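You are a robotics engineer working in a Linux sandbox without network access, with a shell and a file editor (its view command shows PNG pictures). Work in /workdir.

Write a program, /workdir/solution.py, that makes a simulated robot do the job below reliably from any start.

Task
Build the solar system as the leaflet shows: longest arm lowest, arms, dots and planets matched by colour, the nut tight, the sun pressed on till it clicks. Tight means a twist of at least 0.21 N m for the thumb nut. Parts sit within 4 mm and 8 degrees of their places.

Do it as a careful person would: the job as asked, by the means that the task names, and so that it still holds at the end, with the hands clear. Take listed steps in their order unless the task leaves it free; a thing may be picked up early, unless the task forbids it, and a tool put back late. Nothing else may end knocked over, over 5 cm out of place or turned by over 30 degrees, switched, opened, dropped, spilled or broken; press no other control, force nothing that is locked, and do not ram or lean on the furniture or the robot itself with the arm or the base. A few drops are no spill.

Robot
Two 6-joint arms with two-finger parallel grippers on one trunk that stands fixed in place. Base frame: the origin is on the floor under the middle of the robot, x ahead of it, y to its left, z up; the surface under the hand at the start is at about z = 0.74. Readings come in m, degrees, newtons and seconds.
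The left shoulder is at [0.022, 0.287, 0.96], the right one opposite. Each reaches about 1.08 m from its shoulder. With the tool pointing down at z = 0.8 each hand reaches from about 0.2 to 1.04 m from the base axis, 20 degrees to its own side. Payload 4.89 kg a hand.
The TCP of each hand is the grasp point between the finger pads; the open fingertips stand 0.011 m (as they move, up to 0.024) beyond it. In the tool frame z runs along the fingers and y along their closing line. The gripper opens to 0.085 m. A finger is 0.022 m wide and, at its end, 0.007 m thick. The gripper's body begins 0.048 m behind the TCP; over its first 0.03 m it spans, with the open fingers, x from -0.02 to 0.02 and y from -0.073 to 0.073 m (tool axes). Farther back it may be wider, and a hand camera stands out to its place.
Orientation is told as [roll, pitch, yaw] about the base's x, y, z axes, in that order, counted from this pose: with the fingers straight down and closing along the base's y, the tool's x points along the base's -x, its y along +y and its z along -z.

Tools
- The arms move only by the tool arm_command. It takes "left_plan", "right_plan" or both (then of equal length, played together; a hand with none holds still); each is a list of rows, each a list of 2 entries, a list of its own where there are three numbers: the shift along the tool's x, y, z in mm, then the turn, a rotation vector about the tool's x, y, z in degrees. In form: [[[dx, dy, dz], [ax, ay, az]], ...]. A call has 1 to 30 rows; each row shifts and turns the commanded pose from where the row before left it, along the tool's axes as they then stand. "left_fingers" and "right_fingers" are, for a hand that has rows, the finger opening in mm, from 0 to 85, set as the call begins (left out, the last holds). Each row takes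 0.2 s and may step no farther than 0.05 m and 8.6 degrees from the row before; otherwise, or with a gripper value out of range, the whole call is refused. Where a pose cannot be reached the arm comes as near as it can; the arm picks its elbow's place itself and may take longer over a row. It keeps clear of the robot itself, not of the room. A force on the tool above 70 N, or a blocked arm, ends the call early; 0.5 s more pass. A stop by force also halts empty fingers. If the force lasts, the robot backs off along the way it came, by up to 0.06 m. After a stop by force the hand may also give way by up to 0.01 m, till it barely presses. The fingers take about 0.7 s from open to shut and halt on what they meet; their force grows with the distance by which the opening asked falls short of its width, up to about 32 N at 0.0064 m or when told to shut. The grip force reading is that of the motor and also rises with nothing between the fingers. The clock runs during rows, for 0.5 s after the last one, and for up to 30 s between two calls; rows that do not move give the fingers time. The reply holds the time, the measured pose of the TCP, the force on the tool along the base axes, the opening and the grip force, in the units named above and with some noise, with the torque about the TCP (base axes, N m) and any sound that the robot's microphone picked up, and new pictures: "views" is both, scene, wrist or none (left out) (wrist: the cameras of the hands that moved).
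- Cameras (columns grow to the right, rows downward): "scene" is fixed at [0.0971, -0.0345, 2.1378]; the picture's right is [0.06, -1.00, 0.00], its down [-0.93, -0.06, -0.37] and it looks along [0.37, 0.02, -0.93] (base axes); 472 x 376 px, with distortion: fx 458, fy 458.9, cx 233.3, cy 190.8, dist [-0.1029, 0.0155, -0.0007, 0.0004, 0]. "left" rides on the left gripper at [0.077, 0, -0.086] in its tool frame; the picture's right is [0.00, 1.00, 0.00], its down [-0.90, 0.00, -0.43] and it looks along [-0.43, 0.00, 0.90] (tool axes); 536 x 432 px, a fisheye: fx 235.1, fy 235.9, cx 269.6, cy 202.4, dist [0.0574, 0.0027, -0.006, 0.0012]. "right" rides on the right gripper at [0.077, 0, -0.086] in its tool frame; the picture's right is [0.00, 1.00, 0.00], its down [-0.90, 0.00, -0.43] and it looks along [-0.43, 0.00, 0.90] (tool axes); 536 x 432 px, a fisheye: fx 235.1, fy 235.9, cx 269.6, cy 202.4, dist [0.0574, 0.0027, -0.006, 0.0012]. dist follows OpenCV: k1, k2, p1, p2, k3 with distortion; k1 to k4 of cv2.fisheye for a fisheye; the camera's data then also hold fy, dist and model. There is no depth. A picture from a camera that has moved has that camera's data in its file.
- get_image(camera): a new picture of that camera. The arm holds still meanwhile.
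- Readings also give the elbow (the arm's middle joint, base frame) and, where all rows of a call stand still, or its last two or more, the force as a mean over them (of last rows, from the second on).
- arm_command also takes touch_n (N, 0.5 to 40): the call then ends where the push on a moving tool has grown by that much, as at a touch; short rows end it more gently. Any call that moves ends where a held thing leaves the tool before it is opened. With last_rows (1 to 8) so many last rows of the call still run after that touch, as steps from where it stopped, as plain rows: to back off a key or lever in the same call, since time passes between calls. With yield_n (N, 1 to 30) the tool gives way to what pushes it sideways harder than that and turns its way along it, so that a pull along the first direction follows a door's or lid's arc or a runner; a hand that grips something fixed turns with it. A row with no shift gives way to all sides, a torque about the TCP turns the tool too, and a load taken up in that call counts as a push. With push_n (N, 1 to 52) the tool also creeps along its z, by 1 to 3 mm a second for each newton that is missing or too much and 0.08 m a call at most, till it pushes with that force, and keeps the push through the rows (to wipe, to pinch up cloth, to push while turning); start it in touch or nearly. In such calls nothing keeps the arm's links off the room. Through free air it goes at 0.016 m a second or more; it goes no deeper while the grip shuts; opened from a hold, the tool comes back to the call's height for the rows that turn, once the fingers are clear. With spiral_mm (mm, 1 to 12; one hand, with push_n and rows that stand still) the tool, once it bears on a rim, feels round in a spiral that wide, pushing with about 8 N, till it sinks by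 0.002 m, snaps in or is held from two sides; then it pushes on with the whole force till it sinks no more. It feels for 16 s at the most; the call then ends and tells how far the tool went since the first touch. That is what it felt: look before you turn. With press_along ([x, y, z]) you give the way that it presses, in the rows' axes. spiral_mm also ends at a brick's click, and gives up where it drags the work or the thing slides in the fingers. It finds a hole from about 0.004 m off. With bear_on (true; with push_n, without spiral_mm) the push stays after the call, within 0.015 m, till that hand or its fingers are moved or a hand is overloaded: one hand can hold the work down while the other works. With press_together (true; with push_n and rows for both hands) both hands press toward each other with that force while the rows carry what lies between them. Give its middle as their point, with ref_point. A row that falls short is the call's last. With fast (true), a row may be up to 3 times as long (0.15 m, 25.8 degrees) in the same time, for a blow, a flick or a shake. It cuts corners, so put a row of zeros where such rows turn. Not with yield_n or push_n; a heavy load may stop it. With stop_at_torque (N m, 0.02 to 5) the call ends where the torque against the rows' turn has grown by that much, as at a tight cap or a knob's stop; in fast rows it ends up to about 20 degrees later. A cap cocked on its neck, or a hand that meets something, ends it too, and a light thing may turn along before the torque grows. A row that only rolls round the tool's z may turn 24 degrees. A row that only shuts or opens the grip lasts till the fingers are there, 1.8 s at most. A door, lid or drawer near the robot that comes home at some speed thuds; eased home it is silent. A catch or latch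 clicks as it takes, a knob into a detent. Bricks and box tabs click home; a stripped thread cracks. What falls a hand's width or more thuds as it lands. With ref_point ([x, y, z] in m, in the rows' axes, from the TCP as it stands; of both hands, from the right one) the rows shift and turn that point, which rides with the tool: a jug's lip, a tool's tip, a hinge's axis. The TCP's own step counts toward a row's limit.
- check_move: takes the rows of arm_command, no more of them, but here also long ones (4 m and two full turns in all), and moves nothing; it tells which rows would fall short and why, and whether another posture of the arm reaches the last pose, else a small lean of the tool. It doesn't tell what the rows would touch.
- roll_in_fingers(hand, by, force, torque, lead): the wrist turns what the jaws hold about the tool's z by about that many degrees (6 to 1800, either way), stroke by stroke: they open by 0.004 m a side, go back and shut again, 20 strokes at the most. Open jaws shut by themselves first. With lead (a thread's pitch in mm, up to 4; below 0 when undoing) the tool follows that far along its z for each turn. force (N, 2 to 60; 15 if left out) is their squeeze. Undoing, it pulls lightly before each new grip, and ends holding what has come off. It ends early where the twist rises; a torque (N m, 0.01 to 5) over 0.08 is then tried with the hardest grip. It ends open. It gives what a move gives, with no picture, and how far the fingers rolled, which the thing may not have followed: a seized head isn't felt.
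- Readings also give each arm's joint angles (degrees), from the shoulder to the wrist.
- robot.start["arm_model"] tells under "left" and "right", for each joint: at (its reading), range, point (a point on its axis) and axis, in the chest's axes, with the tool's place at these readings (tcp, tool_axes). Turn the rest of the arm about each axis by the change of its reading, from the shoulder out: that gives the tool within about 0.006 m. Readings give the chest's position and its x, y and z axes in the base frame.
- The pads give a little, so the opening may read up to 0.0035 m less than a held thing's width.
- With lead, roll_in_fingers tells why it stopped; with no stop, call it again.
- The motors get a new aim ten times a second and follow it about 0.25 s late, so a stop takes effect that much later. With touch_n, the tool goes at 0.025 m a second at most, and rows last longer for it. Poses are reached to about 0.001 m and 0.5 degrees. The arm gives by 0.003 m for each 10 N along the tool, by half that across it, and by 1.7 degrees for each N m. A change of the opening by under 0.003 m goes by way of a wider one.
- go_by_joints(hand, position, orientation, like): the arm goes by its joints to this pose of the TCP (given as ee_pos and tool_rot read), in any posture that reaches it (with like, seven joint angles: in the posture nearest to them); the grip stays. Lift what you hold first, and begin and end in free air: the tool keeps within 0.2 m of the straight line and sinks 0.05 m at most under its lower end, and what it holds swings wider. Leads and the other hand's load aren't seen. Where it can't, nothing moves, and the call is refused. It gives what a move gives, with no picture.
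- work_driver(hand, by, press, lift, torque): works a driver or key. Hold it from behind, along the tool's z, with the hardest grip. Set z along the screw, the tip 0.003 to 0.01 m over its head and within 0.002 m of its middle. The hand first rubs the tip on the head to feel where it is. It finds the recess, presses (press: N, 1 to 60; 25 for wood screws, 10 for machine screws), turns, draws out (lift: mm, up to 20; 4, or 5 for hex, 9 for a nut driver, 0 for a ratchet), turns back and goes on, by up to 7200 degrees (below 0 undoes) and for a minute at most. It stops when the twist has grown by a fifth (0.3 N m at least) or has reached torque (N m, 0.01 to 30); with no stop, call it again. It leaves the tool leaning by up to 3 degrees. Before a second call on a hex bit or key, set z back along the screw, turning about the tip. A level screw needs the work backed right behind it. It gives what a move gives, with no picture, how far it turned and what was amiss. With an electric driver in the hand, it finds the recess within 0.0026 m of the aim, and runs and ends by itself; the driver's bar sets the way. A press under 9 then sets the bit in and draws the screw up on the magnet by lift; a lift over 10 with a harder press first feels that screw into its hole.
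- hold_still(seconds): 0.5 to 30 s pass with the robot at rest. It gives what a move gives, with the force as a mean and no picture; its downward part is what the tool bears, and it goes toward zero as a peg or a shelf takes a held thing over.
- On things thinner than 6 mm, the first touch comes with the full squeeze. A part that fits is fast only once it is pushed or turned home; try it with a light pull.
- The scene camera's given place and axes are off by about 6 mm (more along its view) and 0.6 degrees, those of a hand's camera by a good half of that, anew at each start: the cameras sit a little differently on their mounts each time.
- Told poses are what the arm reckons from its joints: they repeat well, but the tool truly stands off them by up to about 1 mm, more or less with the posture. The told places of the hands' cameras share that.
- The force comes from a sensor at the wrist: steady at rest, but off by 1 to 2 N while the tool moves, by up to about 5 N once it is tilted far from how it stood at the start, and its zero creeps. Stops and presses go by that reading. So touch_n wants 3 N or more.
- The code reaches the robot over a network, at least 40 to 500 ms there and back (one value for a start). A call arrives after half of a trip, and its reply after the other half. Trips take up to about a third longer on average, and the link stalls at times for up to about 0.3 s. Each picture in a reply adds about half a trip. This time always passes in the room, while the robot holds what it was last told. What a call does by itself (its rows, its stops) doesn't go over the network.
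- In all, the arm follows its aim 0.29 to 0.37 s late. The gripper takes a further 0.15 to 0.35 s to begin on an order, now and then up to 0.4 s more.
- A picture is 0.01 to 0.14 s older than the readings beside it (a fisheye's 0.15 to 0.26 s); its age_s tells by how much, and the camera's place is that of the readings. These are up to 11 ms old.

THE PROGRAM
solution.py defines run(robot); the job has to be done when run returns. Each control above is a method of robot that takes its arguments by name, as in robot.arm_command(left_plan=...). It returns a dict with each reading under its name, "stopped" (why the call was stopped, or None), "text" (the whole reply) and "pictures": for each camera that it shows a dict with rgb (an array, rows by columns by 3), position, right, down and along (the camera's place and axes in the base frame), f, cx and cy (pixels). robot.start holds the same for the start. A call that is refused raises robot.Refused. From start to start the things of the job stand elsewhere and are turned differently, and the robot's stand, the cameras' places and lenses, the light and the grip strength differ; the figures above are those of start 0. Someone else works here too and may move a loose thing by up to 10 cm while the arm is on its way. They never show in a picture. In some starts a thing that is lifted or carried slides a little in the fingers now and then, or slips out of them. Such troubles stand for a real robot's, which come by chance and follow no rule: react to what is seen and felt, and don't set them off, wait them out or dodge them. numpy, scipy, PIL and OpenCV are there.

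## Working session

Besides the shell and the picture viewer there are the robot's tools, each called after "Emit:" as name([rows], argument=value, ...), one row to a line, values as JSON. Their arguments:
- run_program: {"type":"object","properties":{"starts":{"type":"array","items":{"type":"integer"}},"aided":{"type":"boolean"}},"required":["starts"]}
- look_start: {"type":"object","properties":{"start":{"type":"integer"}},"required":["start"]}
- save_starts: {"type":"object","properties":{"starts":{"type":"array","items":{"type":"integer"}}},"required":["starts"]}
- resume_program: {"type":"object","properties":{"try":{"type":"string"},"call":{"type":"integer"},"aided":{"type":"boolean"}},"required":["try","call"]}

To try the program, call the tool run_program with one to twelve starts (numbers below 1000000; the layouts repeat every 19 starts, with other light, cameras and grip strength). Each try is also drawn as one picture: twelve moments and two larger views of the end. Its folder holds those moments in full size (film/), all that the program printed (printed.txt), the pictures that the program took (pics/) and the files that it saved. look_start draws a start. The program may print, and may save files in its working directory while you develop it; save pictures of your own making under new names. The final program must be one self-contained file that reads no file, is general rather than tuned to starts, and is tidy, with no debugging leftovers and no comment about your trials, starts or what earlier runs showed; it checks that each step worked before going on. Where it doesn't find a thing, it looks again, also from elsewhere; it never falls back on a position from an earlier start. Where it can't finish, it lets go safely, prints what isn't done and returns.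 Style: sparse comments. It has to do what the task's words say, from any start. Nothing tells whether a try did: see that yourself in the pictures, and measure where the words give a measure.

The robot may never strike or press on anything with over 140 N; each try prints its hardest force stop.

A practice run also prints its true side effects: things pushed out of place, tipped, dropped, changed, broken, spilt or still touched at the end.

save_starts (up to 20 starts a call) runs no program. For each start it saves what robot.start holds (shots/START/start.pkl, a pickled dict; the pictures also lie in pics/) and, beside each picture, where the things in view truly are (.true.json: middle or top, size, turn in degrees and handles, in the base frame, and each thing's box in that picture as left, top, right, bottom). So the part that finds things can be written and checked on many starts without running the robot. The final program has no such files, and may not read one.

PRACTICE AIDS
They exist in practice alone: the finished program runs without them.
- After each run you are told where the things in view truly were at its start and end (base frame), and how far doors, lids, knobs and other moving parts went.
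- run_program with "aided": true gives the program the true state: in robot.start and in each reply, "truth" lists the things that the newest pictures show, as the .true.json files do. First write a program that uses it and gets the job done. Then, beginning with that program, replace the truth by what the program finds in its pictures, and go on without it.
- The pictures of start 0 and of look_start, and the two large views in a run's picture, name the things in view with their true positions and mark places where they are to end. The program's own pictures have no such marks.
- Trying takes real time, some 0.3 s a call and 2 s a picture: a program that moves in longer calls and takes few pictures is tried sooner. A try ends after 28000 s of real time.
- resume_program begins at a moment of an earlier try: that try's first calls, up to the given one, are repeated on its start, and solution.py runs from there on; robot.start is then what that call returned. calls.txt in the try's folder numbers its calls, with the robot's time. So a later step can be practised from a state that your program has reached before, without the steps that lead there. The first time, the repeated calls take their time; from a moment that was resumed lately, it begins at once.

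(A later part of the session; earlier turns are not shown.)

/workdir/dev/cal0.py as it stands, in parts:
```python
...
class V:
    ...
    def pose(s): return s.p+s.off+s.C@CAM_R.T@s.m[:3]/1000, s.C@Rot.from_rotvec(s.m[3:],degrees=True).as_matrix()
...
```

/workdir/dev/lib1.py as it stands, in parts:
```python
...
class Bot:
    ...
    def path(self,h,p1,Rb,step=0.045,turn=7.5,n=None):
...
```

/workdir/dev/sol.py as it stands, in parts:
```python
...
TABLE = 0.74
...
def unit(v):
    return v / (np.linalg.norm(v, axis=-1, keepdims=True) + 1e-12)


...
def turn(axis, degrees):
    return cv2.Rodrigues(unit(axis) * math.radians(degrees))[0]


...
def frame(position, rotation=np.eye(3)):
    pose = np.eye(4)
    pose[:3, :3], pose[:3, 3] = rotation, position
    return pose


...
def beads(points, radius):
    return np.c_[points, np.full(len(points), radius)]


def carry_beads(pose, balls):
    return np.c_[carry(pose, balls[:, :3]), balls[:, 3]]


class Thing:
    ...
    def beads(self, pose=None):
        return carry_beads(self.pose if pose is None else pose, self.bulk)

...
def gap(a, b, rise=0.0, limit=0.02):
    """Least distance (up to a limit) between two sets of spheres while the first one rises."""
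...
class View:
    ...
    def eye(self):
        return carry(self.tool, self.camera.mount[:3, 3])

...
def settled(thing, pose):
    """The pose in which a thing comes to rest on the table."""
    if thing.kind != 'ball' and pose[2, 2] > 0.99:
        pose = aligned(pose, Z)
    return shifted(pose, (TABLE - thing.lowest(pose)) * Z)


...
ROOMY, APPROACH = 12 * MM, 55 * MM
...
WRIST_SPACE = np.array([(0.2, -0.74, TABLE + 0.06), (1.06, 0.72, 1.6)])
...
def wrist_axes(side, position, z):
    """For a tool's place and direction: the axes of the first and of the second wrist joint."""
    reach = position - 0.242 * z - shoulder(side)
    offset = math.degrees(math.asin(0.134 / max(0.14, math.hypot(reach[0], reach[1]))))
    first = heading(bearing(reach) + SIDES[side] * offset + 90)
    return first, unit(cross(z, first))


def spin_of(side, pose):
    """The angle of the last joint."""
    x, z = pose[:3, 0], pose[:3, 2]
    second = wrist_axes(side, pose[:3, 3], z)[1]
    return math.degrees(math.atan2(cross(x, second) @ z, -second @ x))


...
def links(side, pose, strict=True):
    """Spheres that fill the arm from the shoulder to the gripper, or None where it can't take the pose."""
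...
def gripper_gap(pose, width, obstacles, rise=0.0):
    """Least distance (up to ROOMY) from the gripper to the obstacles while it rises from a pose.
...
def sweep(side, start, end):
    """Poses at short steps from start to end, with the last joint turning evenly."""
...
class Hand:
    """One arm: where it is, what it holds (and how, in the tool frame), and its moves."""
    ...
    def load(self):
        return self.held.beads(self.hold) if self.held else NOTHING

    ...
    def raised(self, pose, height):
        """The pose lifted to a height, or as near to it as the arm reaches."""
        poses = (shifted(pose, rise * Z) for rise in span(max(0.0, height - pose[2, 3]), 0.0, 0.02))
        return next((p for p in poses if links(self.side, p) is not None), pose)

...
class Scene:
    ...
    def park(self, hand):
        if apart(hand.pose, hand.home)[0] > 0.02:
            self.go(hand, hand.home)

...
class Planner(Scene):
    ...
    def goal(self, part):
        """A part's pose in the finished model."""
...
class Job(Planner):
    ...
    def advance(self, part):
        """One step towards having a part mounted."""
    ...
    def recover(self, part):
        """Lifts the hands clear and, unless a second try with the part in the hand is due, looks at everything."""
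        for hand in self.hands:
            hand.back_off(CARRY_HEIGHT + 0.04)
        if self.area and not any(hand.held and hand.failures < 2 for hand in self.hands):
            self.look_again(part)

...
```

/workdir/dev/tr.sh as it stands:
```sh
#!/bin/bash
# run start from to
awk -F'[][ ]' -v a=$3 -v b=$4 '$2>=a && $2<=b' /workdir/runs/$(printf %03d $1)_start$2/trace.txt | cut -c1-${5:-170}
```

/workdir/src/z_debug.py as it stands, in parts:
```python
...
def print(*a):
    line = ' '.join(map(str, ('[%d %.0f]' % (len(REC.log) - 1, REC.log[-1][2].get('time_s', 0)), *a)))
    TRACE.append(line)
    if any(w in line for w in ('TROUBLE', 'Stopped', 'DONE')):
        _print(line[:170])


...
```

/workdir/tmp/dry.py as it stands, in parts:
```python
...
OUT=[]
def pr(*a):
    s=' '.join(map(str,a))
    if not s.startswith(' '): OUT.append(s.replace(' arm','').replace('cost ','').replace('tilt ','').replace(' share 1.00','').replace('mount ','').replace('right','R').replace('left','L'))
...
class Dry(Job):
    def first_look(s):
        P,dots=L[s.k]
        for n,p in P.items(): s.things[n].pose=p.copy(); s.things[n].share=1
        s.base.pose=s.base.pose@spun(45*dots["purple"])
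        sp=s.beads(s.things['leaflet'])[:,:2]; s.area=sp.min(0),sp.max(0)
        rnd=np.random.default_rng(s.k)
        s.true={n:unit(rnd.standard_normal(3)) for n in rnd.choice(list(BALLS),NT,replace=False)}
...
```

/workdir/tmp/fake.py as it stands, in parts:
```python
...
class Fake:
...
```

Emit:
run_program(starts=[137,141,142,143,144,145,146,147,148,149,150,151], aided=true)

```text
start 137: the simulator could not run this start; take another

start 141: the program ran to its end; ended at 1316 s after 447 calls; force stops 0; side effects: none; picture: runs/015_start141/film.png
truly, at the start (base frame, m): solar system base middle [0.711, -0.056, 0.818], turned -76.0 degrees; purple planet arm middle [0.682, 0.301, 0.806], turned 84.0 degrees; model neptune middle [0.778, -0.292, 0.765], turned 180.0 degrees; teal planet arm middle [0.548, 0.181, 0.8], turned 89.0 degrees; model uranus middle [0.882, -0.056, 0.755], turned 41.0 degrees; yellow planet arm middle [0.872, 0.268, 0.794], turned -56.0 degrees; model saturn middle [0.91, -0.182, 0.758], turned -54.0 degrees; planet ring middle [0.661, -0.454, 0.757], turned -80.0 degrees; orange planet arm middle [0.615, 0.135, 0.788], turned 84.0 degrees; model jupiter middle [0.84, -0.528, 0.761], turned 131.0 degrees; red planet arm middle [0.771, 0.254, 0.782], turned 91.0 degrees; model mars middle [0.705, -0.442, 0.75], turned 177.0 degrees; blue planet arm middle [0.562, -0.179, 0.776], turned 104.0 degrees; model earth middle [0.901, -0.301, 0.752], turned -92.0 degrees; white planet arm middle [0.701, -0.269, 0.77], turned -98.0 degrees; model venus middle [0.738, -0.538, 0.752], turned -123.0 degrees
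truly, at the end (base frame, m): solar system base middle [0.711, -0.056, 0.818], turned -76.0 degrees; purple planet arm middle [0.736, -0.133, 0.828], turned -72.0 degrees; model neptune middle [0.763, -0.22, 0.9], turned 73.0 degrees; teal planet arm middle [0.748, 0.006, 0.834], turned 59.0 degrees; model uranus middle [0.789, 0.076, 0.9], turned 56.0 degrees; yellow planet arm middle [0.649, -0.072, 0.84], turned -165.0 degrees; model saturn middle [0.579, -0.091, 0.903], turned 19.0 degrees; planet ring middle [0.58, -0.092, 0.902], turned -85.0 degrees; orange planet arm middle [0.757, -0.084, 0.846], turned -31.0 degrees; model jupiter middle [0.812, -0.116, 0.906], turned 146.0 degrees; red planet arm middle [0.699, -0.012, 0.852], turned 105.0 degrees; model mars middle [0.685, 0.041, 0.894], turned -107.0 degrees; blue planet arm middle [0.692, -0.088, 0.858], turned -121.0 degrees; model earth middle [0.668, -0.128, 0.896], turned -17.0 degrees; white planet arm middle [0.739, -0.049, 0.863], turned 14.0 degrees; model venus middle [0.776, -0.04, 0.896], turned -47.0 degrees
[446 1311] DONE

start 142: the simulator could not run this start; take another

start 143: the simulator could not run this start; take another

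start 144: the simulator could not run this start; take another

start 145: the program ran to its end; ended at 1653 s after 505 calls; force stops 0; side effects: none; picture: runs/015_start145/film.png
truly, at the start (base frame, m): solar system base middle [0.681, 0.032, 0.818], turned 94.0 degrees; purple planet arm middle [0.627, 0.412, 0.806], turned 95.0 degrees; model neptune middle [0.843, -0.008, 0.755], turned -17.0 degrees; teal planet arm middle [0.489, 0.4, 0.8], turned 73.0 degrees; model uranus middle [0.833, 0.106, 0.755], turned -30.0 degrees; yellow planet arm middle [0.85, 0.316, 0.794], turned 156.0 degrees; model saturn middle [0.828, -0.122, 0.758], turned -14.0 degrees; planet ring middle [0.555, -0.348, 0.757], turned -93.0 degrees; orange planet arm middle [0.569, 0.343, 0.788], turned 86.0 degrees; model jupiter middle [0.592, -0.441, 0.761], turned -50.0 degrees; red planet arm middle [0.63, 0.18, 0.782], turned -151.0 degrees; model mars middle [0.767, -0.392, 0.76], turned 25.0 degrees; blue planet arm middle [0.626, -0.146, 0.776], turned 81.0 degrees; model earth middle [0.557, -0.28, 0.752], turned 108.0 degrees; white planet arm middle [0.491, -0.208, 0.77], turned -90.0 degrees; model venus middle [0.848, -0.345, 0.752], turned 45.0 degrees
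truly, at the end (base frame, m): solar system base middle [0.681, 0.032, 0.818], turned 94.0 degrees; purple planet arm middle [0.675, 0.114, 0.828], turned 94.0 degrees; model neptune middle [0.669, 0.204, 0.9], turned -1.0 degrees; teal planet arm middle [0.634, -0.023, 0.834], turned -131.0 degrees; model uranus middle [0.58, -0.084, 0.9], turned -60.0 degrees; yellow planet arm middle [0.744, 0.038, 0.84], turned 5.0 degrees; model saturn middle [0.816, 0.044, 0.903], turned 62.0 degrees; planet ring middle [0.816, 0.045, 0.902], turned 162.0 degrees; orange planet arm middle [0.64, 0.068, 0.846], turned 139.0 degrees; model jupiter middle [0.592, 0.109, 0.906], turned 10.0 degrees; red planet arm middle [0.685, -0.013, 0.852], turned -85.0 degrees; model mars middle [0.69, -0.067, 0.894], turned 114.0 degrees; blue planet arm middle [0.705, 0.061, 0.858], turned 49.0 degrees; model earth middle [0.735, 0.096, 0.896], turned 63.0 degrees; white planet arm middle [0.652, 0.03, 0.863], turned -176.0 degrees; model venus middle [0.613, 0.028, 0.896], turned 90.0 degrees
[243 684] TROUBLE the fingers shut to 0 mm on nut
[504 1647] DONE

start 146: the simulator could not run this start; take another

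start 147: the program ran to its end; ended at 1586 s after 508 calls; force stops 0; side effects: none; picture: runs/015_start147/film.png
truly, at the start (base frame, m): solar system base middle [0.649, 0.088, 0.818], turned -58.0 degrees; purple planet arm middle [0.718, 0.357, 0.806], turned 95.0 degrees; model neptune middle [0.974, -0.189, 0.755], turned -124.0 degrees; teal planet arm middle [0.597, 0.337, 0.8], turned 96.0 degrees; model uranus middle [0.679, -0.163, 0.755], turned -6.0 degrees; yellow planet arm middle [0.921, 0.23, 0.794], turned -43.0 degrees; model saturn middle [0.879, -0.198, 0.758], turned 147.0 degrees; planet ring middle [0.763, -0.414, 0.757], turned -92.0 degrees; orange planet arm middle [0.665, 0.299, 0.788], turned 90.0 degrees; model jupiter middle [0.934, -0.105, 0.761], turned -164.0 degrees; red planet arm middle [0.792, 0.287, 0.782], turned 97.0 degrees; model mars middle [1.06, -0.355, 0.75], turned -97.0 degrees; blue planet arm middle [0.585, -0.213, 0.776], turned -103.0 degrees; model earth middle [0.706, -0.502, 0.752], turned 36.0 degrees; white planet arm middle [0.671, -0.28, 0.77], turned 120.0 degrees; model venus middle [0.77, -0.208, 0.752], turned 82.0 degrees
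truly, at the end (base frame, m): solar system base middle [0.649, 0.087, 0.818], turned -58.0 degrees; purple planet arm middle [0.693, 0.018, 0.828], turned -58.0 degrees; model neptune middle [0.741, -0.058, 0.9], turned -93.0 degrees; teal planet arm middle [0.665, 0.158, 0.834], turned 77.0 degrees; model uranus middle [0.683, 0.238, 0.9], turned 54.0 degrees; yellow planet arm middle [0.596, 0.053, 0.84], turned -147.0 degrees; model saturn middle [0.535, 0.013, 0.903], turned 71.0 degrees; planet ring middle [0.535, 0.013, 0.902], turned -90.0 degrees; orange planet arm middle [0.702, 0.075, 0.846], turned -13.0 degrees; model jupiter middle [0.764, 0.062, 0.906], turned -164.0 degrees; red planet arm middle [0.625, 0.125, 0.852], turned 123.0 degrees; model mars middle [0.595, 0.171, 0.894], turned 94.0 degrees; blue planet arm middle [0.641, 0.051, 0.858], turned -103.0 degrees; model earth middle [0.631, 0.005, 0.896], turned 96.0 degrees; white planet arm middle [0.674, 0.103, 0.863], turned 32.0 degrees; model venus middle [0.706, 0.124, 0.896], turned 97.0 degrees
[285 1054] TROUBLE mars does not find its seat
[507 1580] DONE

start 148: the program ran to its end; ended at 1505 s after 447 calls; force stops 0; side effects: none; picture: runs/015_start148/film.png
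truly, at the start (base frame, m): solar system base middle [0.549, -0.003, 0.818], turned 172.0 degrees; purple planet arm middle [0.503, 0.313, 0.806], turned 93.0 degrees; model neptune middle [0.574, -0.469, 0.755], turned -132.0 degrees; teal planet arm middle [0.427, 0.368, 0.8], turned 103.0 degrees; model uranus middle [0.676, -0.191, 0.755], turned 103.0 degrees; yellow planet arm middle [0.728, 0.237, 0.794], turned 50.0 degrees; model saturn middle [0.632, -0.365, 0.758], turned 127.0 degrees; planet ring middle [0.501, -0.401, 0.757], turned -106.0 degrees; orange planet arm middle [0.439, 0.149, 0.788], turned -14.0 degrees; model jupiter middle [0.516, -0.136, 0.761], turned -88.0 degrees; red planet arm middle [0.565, 0.222, 0.782], turned 93.0 degrees; model mars middle [0.756, -0.138, 0.75], turned -173.0 degrees; blue planet arm middle [0.367, -0.269, 0.776], turned -92.0 degrees; model earth middle [0.433, -0.133, 0.752], turned 94.0 degrees; white planet arm middle [0.462, -0.241, 0.77], turned -113.0 degrees; model venus middle [0.506, -0.468, 0.752], turned -33.0 degrees
truly, at the end (base frame, m): solar system base middle [0.549, -0.003, 0.818], turned 172.0 degrees; purple planet arm middle [0.468, 0.008, 0.828], turned 172.0 degrees; model neptune middle [0.379, 0.021, 0.9], turned -87.0 degrees; teal planet arm middle [0.592, -0.061, 0.834], turned -53.0 degrees; model uranus middle [0.641, -0.126, 0.9], turned 28.0 degrees; yellow planet arm middle [0.557, 0.06, 0.84], turned 82.0 degrees; model saturn middle [0.567, 0.131, 0.903], turned 113.0 degrees; planet ring middle [0.567, 0.131, 0.902], turned -89.0 degrees; orange planet arm middle [0.505, -0.035, 0.846], turned -143.0 degrees; model jupiter middle [0.454, -0.074, 0.906], turned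 -73.0 degrees; red planet arm middle [0.594, -0.009, 0.852], turned -8.0 degrees; model mars middle [0.647, -0.017, 0.894], turned 172.0 degrees; blue planet arm middle [0.527, 0.027, 0.858], turned 126.0 degrees; model earth middle [0.498, 0.064, 0.896], turned 109.0 degrees; white planet arm middle [0.545, -0.032, 0.863], turned -98.0 degrees; model venus middle [0.539, -0.07, 0.896], turned 72.0 degrees
[446 1500] DONE

start 149: the simulator could not run this start; take another

start 150: the program ran to its end; ended at 1496 s after 509 calls; force stops 0; side effects: none; picture: runs/015_start150/film.png
truly, at the start (base frame, m): solar system base middle [0.57, 0.062, 0.818], turned -154.0 degrees; purple planet arm middle [0.635, 0.292, 0.806], turned 88.0 degrees; model neptune middle [0.843, -0.164, 0.755], turned 127.0 degrees; teal planet arm middle [0.504, 0.309, 0.8], turned 82.0 degrees; model uranus middle [0.855, -0.432, 0.755], turned -19.0 degrees; yellow planet arm middle [0.82, 0.389, 0.794], turned 104.0 degrees; model saturn middle [0.718, -0.097, 0.758], turned -164.0 degrees; planet ring middle [0.577, -0.345, 0.757], turned -81.0 degrees; orange planet arm middle [0.569, 0.298, 0.788], turned 91.0 degrees; model jupiter middle [0.738, -0.175, 0.761], turned -44.0 degrees; red planet arm middle [0.769, 0.22, 0.782], turned 106.0 degrees; model mars middle [0.875, -0.068, 0.75], turned 115.0 degrees; blue planet arm middle [0.508, -0.239, 0.776], turned -95.0 degrees; model earth middle [0.456, -0.27, 0.752], turned -112.0 degrees; white planet arm middle [0.573, -0.226, 0.77], turned -98.0 degrees; model venus middle [0.62, -0.142, 0.752], turned -150.0 degrees
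truly, at the end (base frame, m): solar system base middle [0.57, 0.062, 0.818], turned -154.0 degrees; purple planet arm middle [0.497, 0.027, 0.828], turned -154.0 degrees; model neptune middle [0.415, -0.012, 0.9], turned 112.0 degrees; teal planet arm middle [0.638, 0.037, 0.834], turned -19.0 degrees; model uranus middle [0.715, 0.011, 0.9], turned 10.0 degrees; yellow planet arm middle [0.542, 0.118, 0.84], turned 117.0 degrees; model saturn middle [0.509, 0.183, 0.903], turned -163.0 degrees; planet ring middle [0.509, 0.182, 0.902], turned -76.0 degrees; orange planet arm middle [0.553, 0.01, 0.846], turned -109.0 degrees; model jupiter middle [0.531, -0.049, 0.906], turned -90.0 degrees; red planet arm middle [0.611, 0.082, 0.852], turned 26.0 degrees; model mars middle [0.66, 0.106, 0.894], turned 145.0 degrees; blue planet arm middle [0.535, 0.074, 0.858], turned 161.0 degrees; model earth middle [0.491, 0.089, 0.896], turned -97.0 degrees; white planet arm middle [0.583, 0.035, 0.863], turned -64.0 degrees; model venus middle [0.599, 0.0, 0.896], turned -165.0 degrees
[452 1367] TROUBLE neptune is not seen at its place
[508 1490] DONE

start 151: the program ran to its end; ended at 1899 s after 658 calls; force stops 0; side effects: none; picture: runs/015_start151/film.png
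truly, at the start (base frame, m): solar system base middle [0.546, -0.016, 0.818], turned 13.0 degrees; purple planet arm middle [0.565, 0.365, 0.806], turned 99.0 degrees; model neptune middle [0.772, -0.255, 0.755], turned -121.0 degrees; teal planet arm middle [0.391, 0.299, 0.8], turned 81.0 degrees; model uranus middle [0.765, -0.359, 0.755], turned 22.0 degrees; yellow planet arm middle [0.713, 0.349, 0.794], turned -5.0 degrees; model saturn middle [0.686, -0.256, 0.768], turned 167.0 degrees; planet ring middle [0.517, -0.431, 0.757], turned -95.0 degrees; orange planet arm middle [0.475, 0.289, 0.788], turned 94.0 degrees; model jupiter middle [0.418, -0.298, 0.762], turned 101.0 degrees; red planet arm middle [0.625, 0.175, 0.782], turned 45.0 degrees; model mars middle [0.518, -0.167, 0.75], turned 58.0 degrees; blue planet arm middle [0.378, -0.242, 0.776], turned 102.0 degrees; model earth middle [0.606, -0.305, 0.762], turned -11.0 degrees; white planet arm middle [0.453, -0.224, 0.77], turned -78.0 degrees; model venus middle [0.586, -0.44, 0.752], turned 1.0 degrees
truly, at the end (base frame, m): solar system base middle [0.546, -0.016, 0.818], turned 13.0 degrees; purple planet arm middle [0.625, 0.002, 0.828], turned 13.0 degrees; model neptune middle [0.713, 0.022, 0.9], turned -60.0 degrees; teal planet arm middle [0.485, 0.022, 0.834], turned 148.0 degrees; model uranus middle [0.415, 0.066, 0.9], turned 66.0 degrees; yellow planet arm middle [0.561, -0.077, 0.84], turned -77.0 degrees; model saturn middle [0.577, -0.148, 0.903], turned 110.0 degrees; planet ring middle [0.578, -0.147, 0.902], turned -74.0 degrees; orange planet arm middle [0.574, 0.03, 0.846], turned 58.0 degrees; model jupiter middle [0.608, 0.084, 0.906], turned 173.0 degrees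; red planet arm middle [0.502, -0.027, 0.852], turned -166.0 degrees; model mars middle [0.448, -0.04, 0.894], turned 133.0 degrees; blue planet arm middle [0.578, -0.035, 0.858], turned -32.0 degrees; model earth middle [0.617, -0.06, 0.896], turned -56.0 degrees; white planet arm middle [0.539, 0.012, 0.863], turned 103.0 degrees; model venus middle [0.531, 0.05, 0.896], turned 105.0 degrees
[321 1088] TROUBLE venus does not find its seat
[576 1703] TROUBLE jupiter does not find its seat
[657 1895] DONE
```

```bash
cd /workdir; ls -la runs | grep 015; ls runs/015_start137 runs/015_start142 2>&1 | head; df -h /workdir | tail -1; du -sh runs; free -g | head -2; nproc; for s in 141 145 147 148 150 151; do python3 - <<E
import pickle
log=pickle.load(open('runs/015_start$s/log.pkl','rb'))
print($s,[(i,l[:90]) for i,e in enumerate(log) for l in e[2].get('text','').split('\n') if 'leant' in l or 'thud' in l or 'crack' in l])
E
done
```

```text
drwxr-xr-x  4 agent agent 4096 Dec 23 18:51 015_start137
drwxr-xr-x  4 agent agent 4096 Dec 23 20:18 015_start141
drwxr-xr-x  4 agent agent 4096 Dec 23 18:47 015_start142
drwxr-xr-x  4 agent agent 4096 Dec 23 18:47 015_start143
drwxr-xr-x  4 agent agent 4096 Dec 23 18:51 015_start144
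drwxr-xr-x  4 agent agent 4096 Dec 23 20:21 015_start145
drwxr-xr-x  4 agent agent 4096 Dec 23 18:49 015_start146
drwxr-xr-x  4 agent agent 4096 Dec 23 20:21 015_start147
drwxr-xr-x  4 agent agent 4096 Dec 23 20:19 015_start148
drwxr-xr-x  4 agent agent 4096 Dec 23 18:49 015_start149
drwxr-xr-x  4 agent agent 4096 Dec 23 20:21 015_start150
drwxr-xr-x  4 agent agent 4096 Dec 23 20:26 015_start151
runs/015_start137:
pics
printed.txt
solution.py

runs/015_start142:
pics
printed.txt
solution.py
/dev/vda        252G  5.7G   76G   7% /
4.0G	runs
               total        used        free      shared  buff/cache   available
Mem:               3           0           3           0           0           3
2
141 []
145 []
147 []
148 []
150 []
151 []
```

```bash
cd /workdir && bash dev/tr.sh 15 147 262 320 | grep -v slide; echo; bash dev/tr.sh 15 151 300 350| grep -v slide; echo;  bash dev/tr.sh 15 151 550 605| grep -v slide; echo; bash dev/tr.sh 15 150 440 510| grep -v slide
```

```text
[269 853]  seated nut 0.75 [ 0.06 -0.24  0.12] [-0.1   0.02 -0.  ]
[272 929] hole from above None -0.09
[274 966] hole from above None -0.01
[274 966] pick mars right mount cost 2.8 tilt 35 share 0.99 
[279 1012]  hold mars 1.00/1.00 [-0.18  0.59 -0.15] [0. 0. 0.] 
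[281 1048]  hold mars 1.00/0.99 [-0.1   0.52 -0.08] [0. 0. 0.] 
[281 1048]  seated red arm 0.58 [-0.03 -0.06 -0.04] [ 0.03 -0.01  0.64]
[283 1051]  hold mars 0.99/0.96 [-0.02  0.52 -0.01] [0. 0. 0.] 
[283 1051]  seated red arm 0.81 [-0.05  0.04  0.06] [0.04 0.03 0.57]
[284 1052] mount mars cost 1.0 tilt 35
[285 1054]  down [0. 0. 0.] left 9.7 [2.2 2.  0.5]
[285 1054] TROUBLE mars does not find its seat
[291 1070]  inspect 0.93 dark 0.04 [-0.07 -0.34 -0.09] None
[295 1081]  inspect 0.92 dark 0.26 [-0.62 -0.7   0.57] [0.6  0.44 0.67]
[298 1092]  hold mars 0.86/0.84 [0.22 0.87 0.17] [0. 0. 0.] 
[299 1094] aside mars [ 0.64 -0.29  0.77] cost 7.5 tilt 28
[305 1109] hole from above None -0.03
[307 1115] hole from above None -0.01
[307 1115] pick mars right mount cost 1.4 tilt -0 share 0.99 
[312 1125]  hold mars 1.00/1.00 [-0.29  0.89 -0.23] [0. 0. 0.] 
[316 1138]  inspect 0.94 dark -0.01 [-1.19 -0.62  0.56] None
[319 1148]  inspect 0.93 dark 0.41 [0.07 0.14 0.03] [-0.94  0.19  0.28]

[301 1046]  hold earth 0.75/0.75 [-0.01 -0.04 -0.  ] [0. 0. 0.] 
[301 1046]  seated blue arm 0.69 [-0.01  0.11 -0.03] [0.22 0.3  0.13]
[302 1047] mount earth cost 0.5 tilt -0
[303 1051]  down [0. 0. 0.] left 1.0 [ 0.3 -0.7  1.3]
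[306 1055]  seated earth 0.86 [-0.09  0.29  0.21] [0. 0. 0.]
[308 1060] hole from above None 0.0
[310 1067] hole from above None 0.0
[310 1067] pick venus right mount cost 1.3 tilt -0 share 0.94 
[315 1077]  hold venus 0.99/0.99 [ 0.08 -0.09  0.06] [0. 0. 0.] 
[317 1082]  hold venus 0.86/0.86 [-0.12 -0.05 -0.1 ] [0. 0. 0.] 
[317 1082]  seated white arm 0.81 [0.03 0.07 0.33] [0.05 0.05 0.15]
[319 1085]  hold venus 0.89/0.86 [-0.04 -0.09 -0.03] [0. 0. 0.] 
[319 1085]  seated white arm 0.81 [0.15 0.04 0.04] [0.09 0.02 0.41]
[320 1086] mount venus cost 0.5 tilt 0
[321 1088]  down [0. 0. 0.] left 11.2 [ 0.3 -1.1  0.6]
[321 1088] TROUBLE venus does not find its seat
[326 1101]  inspect 0.94 dark 0.01 [ 0.37 -0.3  -0.72] None
[328 1105]  inspect 0.95 dark 0.02 [-0.27  0.24 -0.95] None
[330 1109]  inspect 0.99 dark 0.12 [ 0.09 -0.38 -0.95] None
[332 1113]  inspect 1.00 dark 0.06 [ 0.8  -0.85 -0.72] None
[334 1119]  inspect 1.00 dark 0.03 [-0.1  -0.59 -0.52] None
[336 1126]  inspect 0.96 dark 0.16 [ 0.31  1.15 -0.21] [-0.82  0.35 -0.45]
[339 1137]  hold venus 0.94/0.89 [ 0.3  -0.17  0.23] [0. 0. 0.] 
[339 1137] aside venus [ 0.48 -0.24  0.76] cost 7.4 tilt 61
[345 1154] moved venus 0.11538461538461539 (np.float64(0.0), 0.0)
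[345 1154] on model? venus 0.49 [  5.24  -4.08 -10.71]
[348 1162] moved venus 0.3827470257016857 (np.float64(0.0), 0.0)
[348 1162] on model? venus 0.38 [ -1.04 -11.42   9.68]

[550 1651]  hold saturn 0.90/0.90 [-0.11 -0.1  -0.09] [0. 0. 0.] 
[552 1655]  hold saturn 0.95/0.92 [-0.08 -0.13 -0.07] [0. 0. 0.] 
[552 1655]  seated yellow arm 0.79 [0.22 0.09 0.08] [-0.08 -0.03  0.05]
[554 1658]  hold saturn 0.88/0.87 [ 0.06 -0.08  0.05] [0. 0. 0.] 
[554 1658]  seated yellow arm 0.74 [0.05 0.17 0.14] [-0.17 -0.11  0.12]
[555 1659] mount saturn cost 0.4 tilt 3
[556 1662]  down [0. 0. 0.] left 5.7 [ 0.9 -1.   0.9]
[560 1669]  seated saturn 0.95 [-0.53 -0.12  0.14] [-0.37 -0.59 -0.01]
[563 1677] hole from above None 0.02
[565 1682] hole from above None 0.02
[565 1682] pick jupiter left mount cost 0.7 tilt -0 share 1.00 
[570 1693]  hold jupiter 1.00/1.00 [-0.12 -0.05 -0.1 ] [0. 0. 0.] 
[572 1697]  hold jupiter 0.91/0.92 [ 0.14 -0.17  0.11] [0. 0. 0.] 
[572 1697]  seated orange arm 0.79 [0.07 0.03 0.05] [ 0.07 -0.06 -0.11]
[574 1699]  hold jupiter 0.89/0.91 [ 0.05 -0.2   0.04] [0. 0. 0.] 
[574 1699]  seated orange arm 0.80 [0.02 0.02 0.1 ] [ 0.11  0.14 -0.18]
[575 1701] mount jupiter cost 0.4 tilt 0
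[576 1703]  down [0. 0. 0.] left 9.6 [-1.   0.   0.9]
[576 1703] TROUBLE jupiter does not find its seat
[581 1715]  inspect 0.92 dark 0.29 [-1.09 -0.2  -0.75] [ 0.56 -0.48  0.68]
[584 1726]  hold jupiter 0.95/0.95 [-0.05 -0.02 -0.04] [0. 0. 0.] 
[584 1726] aside jupiter [0.58 0.26 0.77] cost 7.7 tilt 28
[590 1741] hole from above None 0.01
[592 1747] hole from above None 0.03
[592 1747] pick jupiter left mount cost 1.0 tilt -0 share 1.00 
[597 1757]  hold jupiter 0.98/0.97 [-0.16 -0.13 -0.12] [0. 0. 0.] 
[600 1768]  inspect 0.89 dark 0.26 [-0.81 -0.69 -0.49] [-0.73 -0.22  0.65]
[604 1781]  hold jupiter 0.97/0.98 [ 0.12 -0.29  0.09] [0. 0. 0.] 
[604 1781]  seated orange arm 0.58 [-0.16  0.05 -0.01] [ 0.11 -0.03 -0.3 ]

[440 1338]  push [ 0.46  0.3  -0.99] [ 0.34 -8.1   5.68] snap 
[443 1343]  seated sun 0.96 [ 0.74  0.44 -0.31] [0. 0. 0.]
[452 1367]  seated mars 0.94 [-1.04 -0.49  1.3 ] [0. 0. 0.]
[452 1367]  seated earth 0.88 [0.24 0.02 1.18] [0. 0. 0.]
[452 1367]  seated venus 0.92 [ 0.2  -0.41  0.61] [0. 0. 0.]
[452 1367]  seated mercury 0.81 [-0.27 -0.77  0.07] [0. 0. 0.]
[452 1367]  seated neptune 0.98 [ 1.71 -3.91  0.97] [0. 0. 0.]
[452 1367]  seated uranus 0.95 [-0.23  0.13  0.42] [0. 0. 0.]
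[452 1367]  seated jupiter 0.98 [-0.48 -0.01  0.65] [0. 0. 0.]
[452 1367]  seated ring 0.90 [ 0.66 -1.44  0.45] [ 1.7  -0.66  0.01]
[452 1367]  seated sun 0.95 [-0.17 -0.   -0.39] [0. 0. 0.]
[452 1367] TROUBLE neptune is not seen at its place
[477 1414] on model? neptune 0.77 [ 1.89 -3.5   1.33]
[479 1419] hole from above None 0.02
[481 1424] hole from above None 0.02
[481 1424] pick neptune right mount cost 0.6 tilt -0 share 0.94 
[486 1434]  hold neptune 0.88/0.89 [-0.18  0.7  -0.13] [0. 0. 0.] 
[489 1444]  inspect 1.00 dark 0.31 [-0.91 -0.96  0.51] [ 0.07 -0.02  1.  ]
[492 1454]  hold neptune 0.85/0.85 [-0.15  0.7  -0.11] [0. 0. 0.] 
[492 1454]  seated purple arm 0.86 [-0.18 -0.08 -0.04] [ 0.26  0.27 -0.24]
[494 1457]  hold neptune 0.77/0.77 [0.02 0.78 0.01] [0. 0. 0.] 
[494 1457]  seated purple arm 0.78 [-0.06 -0.15 -0.25] [ 0.22  0.18 -0.31]
[495 1458] mount neptune cost 0.3 tilt -0
[496 1462]  down [0. 0. 0.] left 0.5 [-0.4  0.2  1.5]
[499 1467]  seated neptune 0.86 [ 0.2  -0.14  0.18] [0. 0. 0.]
[508 1490]  seated mars 0.93 [-0.93 -0.45  1.33] [0. 0. 0.]
[508 1490]  seated earth 0.90 [0.28 0.1  1.  ] [0. 0. 0.]
[508 1490]  seated venus 0.94 [ 0.33 -0.42  0.5 ] [0. 0. 0.]
[508 1490]  seated mercury 0.83 [-0.37 -0.71 -0.12] [0. 0. 0.]
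[508 1490]  seated neptune 0.99 [ 0.72 -0.67  0.9 ] [0. 0. 0.]
[508 1490]  seated uranus 0.95 [-0.16  0.21  0.6 ] [0. 0. 0.]
[508 1490]  seated jupiter 0.97 [-0.57  0.    0.71] [0. 0. 0.]
[508 1490]  seated ring 0.91 [ 0.62 -1.31  0.48] [0.26 0.33 0.  ]
[508 1490]  seated sun 0.96 [-0.19 -0.02 -0.26] [0. 0. 0.]
[508 1490] DONE
```

```bash
cd /workdir; cat runs/015_start143/printed.txt runs/015_start149/printed.txt; uptime; python3 - <<'E'
import glob,os,time
for s in (137,142,143,144,146,149,141,145,147,148,150,151):
    t=sorted(os.path.getmtime(f) for f in glob.glob('runs/015_start%d/pics/*.png'%s))
    f=lambda x:time.strftime('%H:%M',time.gmtime(x))
    g=max(zip([b-a for a,b in zip(t,t[1:])],t))
    print(s,len(t),[f(x) for x in t[::25]],'last',f(t[-1]),'longest gap %.0f s at %s'%(g[0],f(g[1])))
E
```

```text
[125 320] TROUBLE teal arm slipped out of the fingers
[203 506] TROUBLE nut slipped out of the fingers
[241 601] TROUBLE yellow arm slipped out of the fingers
[281 695] TROUBLE yellow arm slipped out of the fingers
[316 773] TROUBLE no clear way for the left hand
[318 777] TROUBLE no clear way for the left hand
[346 829] TROUBLE no clear way for the left hand
[372 881] TROUBLE no clear way for the left hand
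[398 940] TROUBLE no clear way for the left hand
[186 455] TROUBLE white arm slipped out of the fingers
 20:39:36 up  9:33,  0 users,  load average: 0.06, 0.20, 4.19
137 87 ['00:00', '00:00', '00:00', '00:00'] last 00:00 longest gap 0 s at 00:00
142 108 ['00:00', '00:00', '00:00', '00:00', '00:00'] last 00:00 longest gap 0 s at 00:00
143 170 ['00:00', '00:00', '00:00', '00:00', '00:00', '00:00', '00:00'] last 00:00 longest gap 0 s at 00:00
144 96 ['00:00', '00:00', '00:00', '00:00'] last 00:00 longest gap 0 s at 00:00
146 103 ['00:00', '00:00', '00:00', '00:00', '00:00'] last 00:00 longest gap 0 s at 00:00
149 103 ['00:00', '00:00', '00:00', '00:00', '00:00'] last 00:00 longest gap 0 s at 00:00
141 151 ['00:00', '00:00', '00:00', '00:00', '00:00', '00:00', '00:00'] last 00:00 longest gap 0 s at 00:00
145 170 ['00:00', '00:00', '00:00', '00:00', '00:00', '00:00', '00:00'] last 00:00 longest gap 0 s at 00:00
147 165 ['00:00', '00:00', '00:00', '00:00', '00:00', '00:00', '00:00'] last 00:00 longest gap 0 s at 00:00
148 149 ['00:00', '00:00', '00:00', '00:00', '00:00', '00:00'] last 00:00 longest gap 0 s at 00:00
150 176 ['00:00', '00:00', '00:00', '00:00', '00:00', '00:00', '00:00', '00:00'] last 00:00 longest gap 0 s at 00:00
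151 214 ['00:00', '00:00', '00:00', '00:00', '00:00', '00:00', '00:00', '00:00', '00:00'] last 00:00 longest gap 0 s at 00:00
```

```bash
cd /workdir; ls runs/015_start143/pics | grep png | sed -n '88,150p' | tr '\n' ' '; cat runs/015_start143/pics/$(ls runs/015_start143/pics | grep json | sed -n 130p) | head -c 700; cat dev/vt.py | head -50
```

```text
269_right.png 271_right.png 275_left.png 277_left.png 288_left.png 290_left.png 292_left.png 294_left.png 296_left.png 298_left.png 301_right.png 303_right.png 306_right.png 308_right.png 310_right.png 312_right.png 315_left.png 318_left.png 323_left.png 326_left.png 328_left.png 330_left.png 332_left.png 334_left.png 336_left.png 340_right.png 342_right.png 344_right.png 346_right.png 348_right.png 350_right.png 354_left.png 356_left.png 361_left.png 367_left.png 369_left.png 371_left.png 373_left.png 376_left.png 378_left.png 381_right.png 383_right.png 385_right.png 387_right.png 389_right.png 391_right.png 394_left.png 396_left.png 399_left.png 401_left.png 403_left.png 405_left.png 408_right.png 410_right.png 412_right.png 414_right.png 416_right.png 418_right.png 422_left.png 424_left.png 426_left.png 428_left.png 430_left.png {"position": [0.7534, -0.4192, 1.1171], "right": [-0.4981, 0.8671, 0.0029], "down": [0.7821, 0.4478, 0.4333], "along": [0.3745, 0.2181, -0.9013], "f": 235.1, "cx": 269.6, "cy": 202.4, "fy": 235.9, "dist": [0.0574, 0.0027, -0.006, 0.0012], "model": "fisheye", "age_s": 0.178}import sys,pickle,time; sys.path.insert(0,'/workdir/dev')
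from sol import *
np.set_printoptions(suppress=True,precision=2,linewidth=170)
def draw(v,items,sc=3,size=110,at=None):
    c=v.project(items[0][1][:3,3] if at is None else at); x0,y0=(c-size/2).astype(int)
    im=cv2.warpAffine(v.rgb[...,::-1],np.array([[sc,0,-x0*sc],[0,sc,-y0*sc]],float),(int(size*sc),)*2,flags=cv2.INTER_CUBIC)
    for t,pose in items:
        P,n=edge_points(t,pose,v,NOTHING)
        for u in v.project(P): cv2.circle(im,tuple(np.round((u-[x0,y0])*sc).astype(int)),0,(0,255,0),1)
    return im[::-1,::-1].copy()
def sheet(ims,cols,f='/workdir/tmp/a.png'):
    ims=list(ims)
    while len(ims)%cols: ims.append(ims[0]*0)
    cv2.imwrite(f,np.vstack([np.hstack(ims[i:i+cols]) for i in range(0,len(ims),cols)]))
def truepose(t):
    n=t['name']; c=np.array(t['centre']); R=turn(Z,t['yaw'])
    if 'planet arm' in n:
        k=n.split()[0]; c=c-R[:,0]*(t['size'][0]/2-0.015); c[2]=t['foot_top_z'][0]; return k+' arm',frame(c,R)
    if 'base' in n: c[2]=TABLE; return 'base',frame(c,R)
    n=n.split()[-1]
    if n in BALLS: c[2]-=(BALLS[n][1]-BALLS[n][2])/2000*math.cos(math.radians(t['tilt']))
    return n,frame(c,R)
import glob,os
def rundir(run,s):
    return f'/workdir/runs/{int(run):03d}_start{s}'
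def load(run,s):
    return pickle.load(open(rundir(run,s)+'/log.pkl','rb'))
def picture(run,s,log,i,h):
    files=sorted(glob.glob(rundir(run,s)+f'/pics/*_{h}.png'),key=lambda f:int(os.path.basename(f).split('_')[0]))
    return dict(log[i][2]['pictures'][h],rgb=cv2.imread(files[sum(h in e[2]['pictures'] for e in log[:i])])[...,::-1])
def views_of(run,s,log,cams,idx=None):
    V=[]
    for i in (range(1,len(log)) if idx is None else idx):
        r=log[i][2]
        for h in r['pictures']:
            v=View(cams[h],picture(run,s,log,i,h),r[h+'_ee_pos'],min(0.085,r[h+'_width'])); v.i=i; v.side=h; V.append(v)
    return V
def truth_at(log,i):
    T={}
    for e in log[:i+1]:
        for t in e[2].get('truth') or []:
            n,P=truepose(t); T[n]=(P,t['tilt'])
    return T
def surveys(log):
    groups=[];g=[]
    for i,e in enumerate(log):
        if not i or not e[2]['pictures']: continue
        p=e[2][list(e[2]['pictures'])[0]+'_ee_pos']
        if abs(p[2]-1.03)<0.002 and min(abs(p[0]-x) for x in (.5,.66,.82))<0.003 and len(g)<12: g.append(i)
        elif g: groups.append(g); g=[]
```

```bash
cd /workdir && python3 - <<'E'
import cv2,json,numpy as np
d='runs/015_start143/pics/'
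ims=[]
for n in ('296_left','315_left','318_left','354_left','356_left','361_left'):
    im=cv2.resize(cv2.imread(d+n+'.png')[::-1,::-1],None,fx=.8,fy=.8); cv2.putText(im,n,(3,14),0,.5,(0,255,255),1); ims.append(im)
    j=json.load(open(d+n+'.json')); print(n,j['position'],j['along'])
cv2.imwrite('tmp/a.png',np.vstack([np.hstack(ims[:3]),np.hstack(ims[3:])]))
E
```

```text
296_left [0.6456, 0.2345, 1.1159] [0.0779, -0.4192, -0.9045]
315_left [0.8438, 0.2226, 1.017] [0.0276, 0.4291, -0.9028]
318_left [0.9438, 0.3369, 0.9374] [0.153, -0.0556, -0.9866]
354_left [0.755, 0.4371, 1.0064] [0.376, -0.2084, -0.9029]
356_left [0.8139, 0.5396, 0.8802] [-0.0091, -0.6917, -0.7221]
361_left [0.814, 0.5351, 0.8825] [-0.0126, -0.6681, -0.744]
```

View /workdir/tmp/a.png

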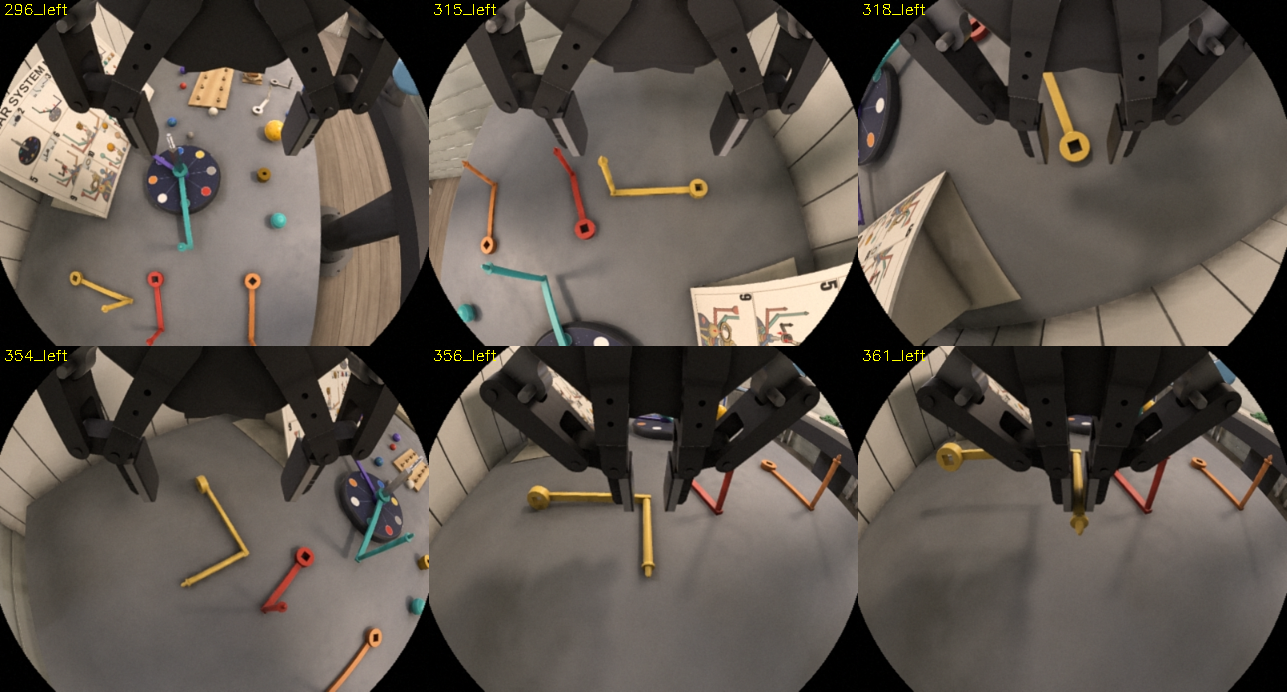

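```bash
cd /workdir && cat tmp/dry.py tmp/fake.py
```

```text
import sys; sys.path.insert(0,'/workdir/dev'); sys.path.insert(0,'/workdir/tmp')
from fake import *
import sol
L=pickle.load(open('/workdir/tmp/L.pkl','rb'))
OUT=[]
def pr(*a):
    s=' '.join(map(str,a))
    if not s.startswith(' '): OUT.append(s.replace(' arm','').replace('cost ','').replace('tilt ','').replace(' share 1.00','').replace('mount ','').replace('right','R').replace('left','L'))
sol.print=pr
class Dry(Job):
    def first_look(s):
        P,dots=L[s.k]
        for n,p in P.items(): s.things[n].pose=p.copy(); s.things[n].share=1
        s.base.pose=s.base.pose@spun(45*dots["purple"])
        sp=s.beads(s.things['leaflet'])[:,:2]; s.area=sp.min(0),sp.max(0)
        rnd=np.random.default_rng(s.k)
        s.true={n:unit(rnd.standard_normal(3)) for n in rnd.choice(list(BALLS),NT,replace=False)}
    def look_again(s,p): pass
    def sight(s,t,v): s.target=t; return True
    def follow_hold(s,h,v): pass
    def follow_support(s,*a): pass
    def follow_neighbours(s,*a): pass
    def seated(s,*a): return True
    def check_model(s,*a): return []
    def lower_nut(s,h,p): h.lower(p,4); return True
    press_sun_on=slide_arm_down=lower_nut
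    def lower_onto(s,h,p): h.lower(p,4); return h.held.name not in s.true
    def follow_base(s,v): return 0
    def pick(s,t,m,g):
        g.hand.want=g.width; Job.pick(s,t,m,g)
    def inspect(s,h):
        b=h.held
        if b.name in s.true:
            a=s.true.pop(b.name); h.hold=h.hold@frame((0,0,0),swing(Z,b.pose[:3,:3].T@a)); pr('(tilted %.0f)'%angle(a,Z))
        def fh(ball,c,v):
            d=-(h.pose@h.hold)[:3,2]; e=carry(s.other(h).pose,CAMERA[:3,3])
            return d if angle(d,e-c)<55 else None
        fh.darkness=0; sol.find_hole=fh
        Job.inspect(s,h)
sol.locate=lambda t,p,*a:(p,1)
Hand.look=lambda h:(h.play([h.pose]),setattr(h.robot,'pics',h.robot.pics+1))
def grip(h,w): h.play([h.pose]*2,w or h.want)
Hand.grip=grip; Hand.roll=lambda h,*a:setattr(h,"stopped","torque asked for")
NT=int(sys.argv[1])
for k in map(int,sys.argv[2:]):
    f=Fake(k); f.pics=0; j=Dry(f); j.k=k; t0=time.time(); OUT.clear()
    try: j.build()
    except Trouble as t: pr('FAILED',t)
    print(k,'sim %.0f cpu %.0f calls %d pics %d'%(f.t,time.time()-t0,f.calls,f.pics),'; '.join(o for o in OUT if os.environ.get('V') or any(w in o for w in ('TROUBLE','FAILED','aside','tilted'))))
import sys; sys.path.insert(0,'/workdir/dev')
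from vt import *
class Fake:
    class Refused(Exception): pass
    def __init__(s,k):
        s.start=pickle.load(open(f'/workdir/shots/{k}/start.pkl','rb')); s.r=dict(s.start); s.t=0; s.calls=0
        s.P={h:frame(s.r[h+'_ee_pos'],pointing(0)) for h in SIDES}
    def arm_command(s,**a):
        s.r=dict(s.r); s.calls+=1
        for h in SIDES:
            for d,w in a.get(h+'_plan',[]):
                assert np.linalg.norm(d)<=50 and np.linalg.norm(w)<=8.6,(d,w)
                s.P[h]=s.P[h]@frame(np.array(d)*MM,Rotation.from_rotvec(w,degrees=True).as_matrix()); s.t+=max(0.2,np.linalg.norm(d)/25 if 'touch_n' in a else 0)
            s.r[h+'_ee_pos']=s.P[h][:3,3].round(4); s.r[h+'_tool_rot']=Rotation.from_matrix(s.P[h][:3,:3]@pointing(0).T).as_euler('xyz',degrees=True).round(1)
            if h+'_fingers' in a: s.r[h+'_width']=a[h+'_fingers']*MM
        s.t+=0.8
        return s.r
if __name__=='__main__':
  for k in range(19):
    f=Fake(k); s=Scene(f); t0=time.time(); v=s.survey(); print(k,len(v),round(f.t),round(time.time()-t0,1),end='; ')
  print(links('left',frame(f.start['left_ee_pos'],pointing(0)))[10],f.start['left_elbow'])
```

```bash
cd /workdir && sed -i 's/^NT=int(sys.argv\[1\])/NT=int(sys.argv[1]) if __name__=="__main__" else 0/; s/^for k in map(int,sys.argv\[2:\]):/for k in map(int,sys.argv[2:] if __name__=="__main__" else []):/' tmp/dry.py && cat > tmp/stress.py <<'E'
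"""stress.py arm|ball first last : a random part lies at a random place; plan + move (kinematically) until it is mounted."""
import sys; sys.path.insert(0,'/workdir/tmp')
from dry import *
import traceback
def why(h,pose,obst):
    side=h.side; z=pose[:3,2]; first,second=wrist_axes(side,pose[:3,3],z)
    if links(side,pose) is None: return 'spin' if abs(spin_of(side,pose))>=162 else 'singular' if abs(z@first)>=.94 else 'up' if z[2]>=.1 else 'reach'
    arm=links(side,pose); w=arm[-13:,:3]; ld=carry_beads(pose,h.load())
    d=dict(space=min((w-WRIST_SPACE[0]).min(),(WRIST_SPACE[1]-w).min()),grip=gripper_gap(pose,h.width,obst),arm=gap(arm,obst),self=gripper_gap(pose,h.width,arm[10:19])*2-ROOMY)
    if len(ld): d.update(load=gap(ld,obst),loadself=gap(ld,arm[:-6]))
    k=min(d,key=d.get); return k if d[k]<=0 else '.'
_tr=Hand.travel
def tr(h,goal,obst,width=None):
    try: _tr(h,goal,obst,width)
    except Trouble:
        c=[h.pose,h.raised(h.pose,1.06),h.raised(goal,1.06),goal]
        pr('TROUBLE in',traceback.extract_stack()[-3].name,[[k for k,_ in itertools.groupby(why(h,p,obst) for p in sweep(h.side,a,b))] for a,b in zip(c,c[1:])],h.pose[:3,3],goal[:3,3]); raise
Hand.travel=tr
def setup(kind,seed):
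    r=np.random.default_rng(seed); k=r.choice(list(L)); f=Fake(k); f.pics=0; j=Dry(f); j.k=k; j.first_look()
    n=int(r.integers(8)) if kind=='arm' else int(r.integers(8,19))
    for p in j.parts[:n]: p.pose=j.goal(p); p.mounted=True
    t=j.parts[n]; o=j.beads(t); a=t.position
    while True:
        u=r.choice([0,r.random()]); xy=(a*(1-u)+j.base.position*u)[:2]+r.normal(0,.05,2)
        R=turn(Z,r.uniform(0,360))@(turn(Y,3)@turn(X,r.choice([-90,90])) if kind=='arm' else turn(X,r.choice([0,85,180])) if t.kind=='nut' else np.eye(3))
        p=settled(t,frame(np.r_[xy,TABLE],R))
        if gap(t.beads(p),o)>0 and t.beads(p)[:,0].min()>j.area[0][0] and t.beads(p)[:,0].max()<j.area[1][0]+.03: break
    t.pose=p; t.tumbled=True
    if t.kind=='ball' and t.name!='saturn': j.true[t.name]=unit(r.standard_normal(3))
    for h in j.hands: j.park(h)
    return j,t,f
if __name__=='__main__':
  for seed in range(int(sys.argv[2]),int(sys.argv[3])):
    j,t,f=setup(sys.argv[1],seed); OUT.clear(); t0=time.time(); bad=0
    for step in range(16):
        if t.mounted or bad>2: break
        try: j.advance(t)
        except Trouble as e:
            bad+=1
            if 'clear way' not in str(e): pr('TROUBLE',e)
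            j.recover(t)
    T=[o[8:] for o in OUT if 'TROUBLE' in o]
    if T or not t.mounted: print(seed,t.name,'OK' if t.mounted else 'FAIL',step,'cpu %.0f'%(time.time()-t0),T[:2],flush=True)
E
export OMP_NUM_THREADS=1; (timeout 560 python3 tmp/stress.py arm 0 60 > tmp/o1 2>&1 &) ; timeout 560 python3 tmp/stress.py ball 0 70 > tmp/o2 2>&1; sleep 5; cut -c1-300 tmp/o1 tmp/o2
```

```text
11 teal arm FAIL 5 cpu 22 ['no way to take hold of teal', 'no way to take hold of teal']
13 white arm FAIL 3 cpu 7 ['no way to take hold of white', 'no way to take hold of white']
23 blue arm FAIL 4 cpu 3 ["in put_aside [['.'], ['.'], ['.', 'arm']] [ 0.4  -0.19  0.82] [0.44 0.33 0.86]", "in put_aside [['.'], ['.'], ['.', 'arm']] [ 0.4  -0.19  0.98] [0.44 0.33 0.86]"]
24 yellow arm FAIL 3 cpu 17 ['no way to take hold of yellow', 'no way to take hold of yellow']
30 teal arm FAIL 3 cpu 10 ['no way to take hold of teal', 'no way to take hold of teal']
41 sun OK 7 cpu 9 ["in inspect [['.'], ['.', 'grip'], ['grip']] [0.42 0.5  1.08] [0.48 0.07 1.05]", "in inspect [['.'], ['.', 'grip'], ['grip']] [0.42 0.5  1.08] [0.48 0.07 1.05]"]
53 nut FAIL 3 cpu 42 ['no way to take hold of nut', 'no way to take hold of nut']
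```

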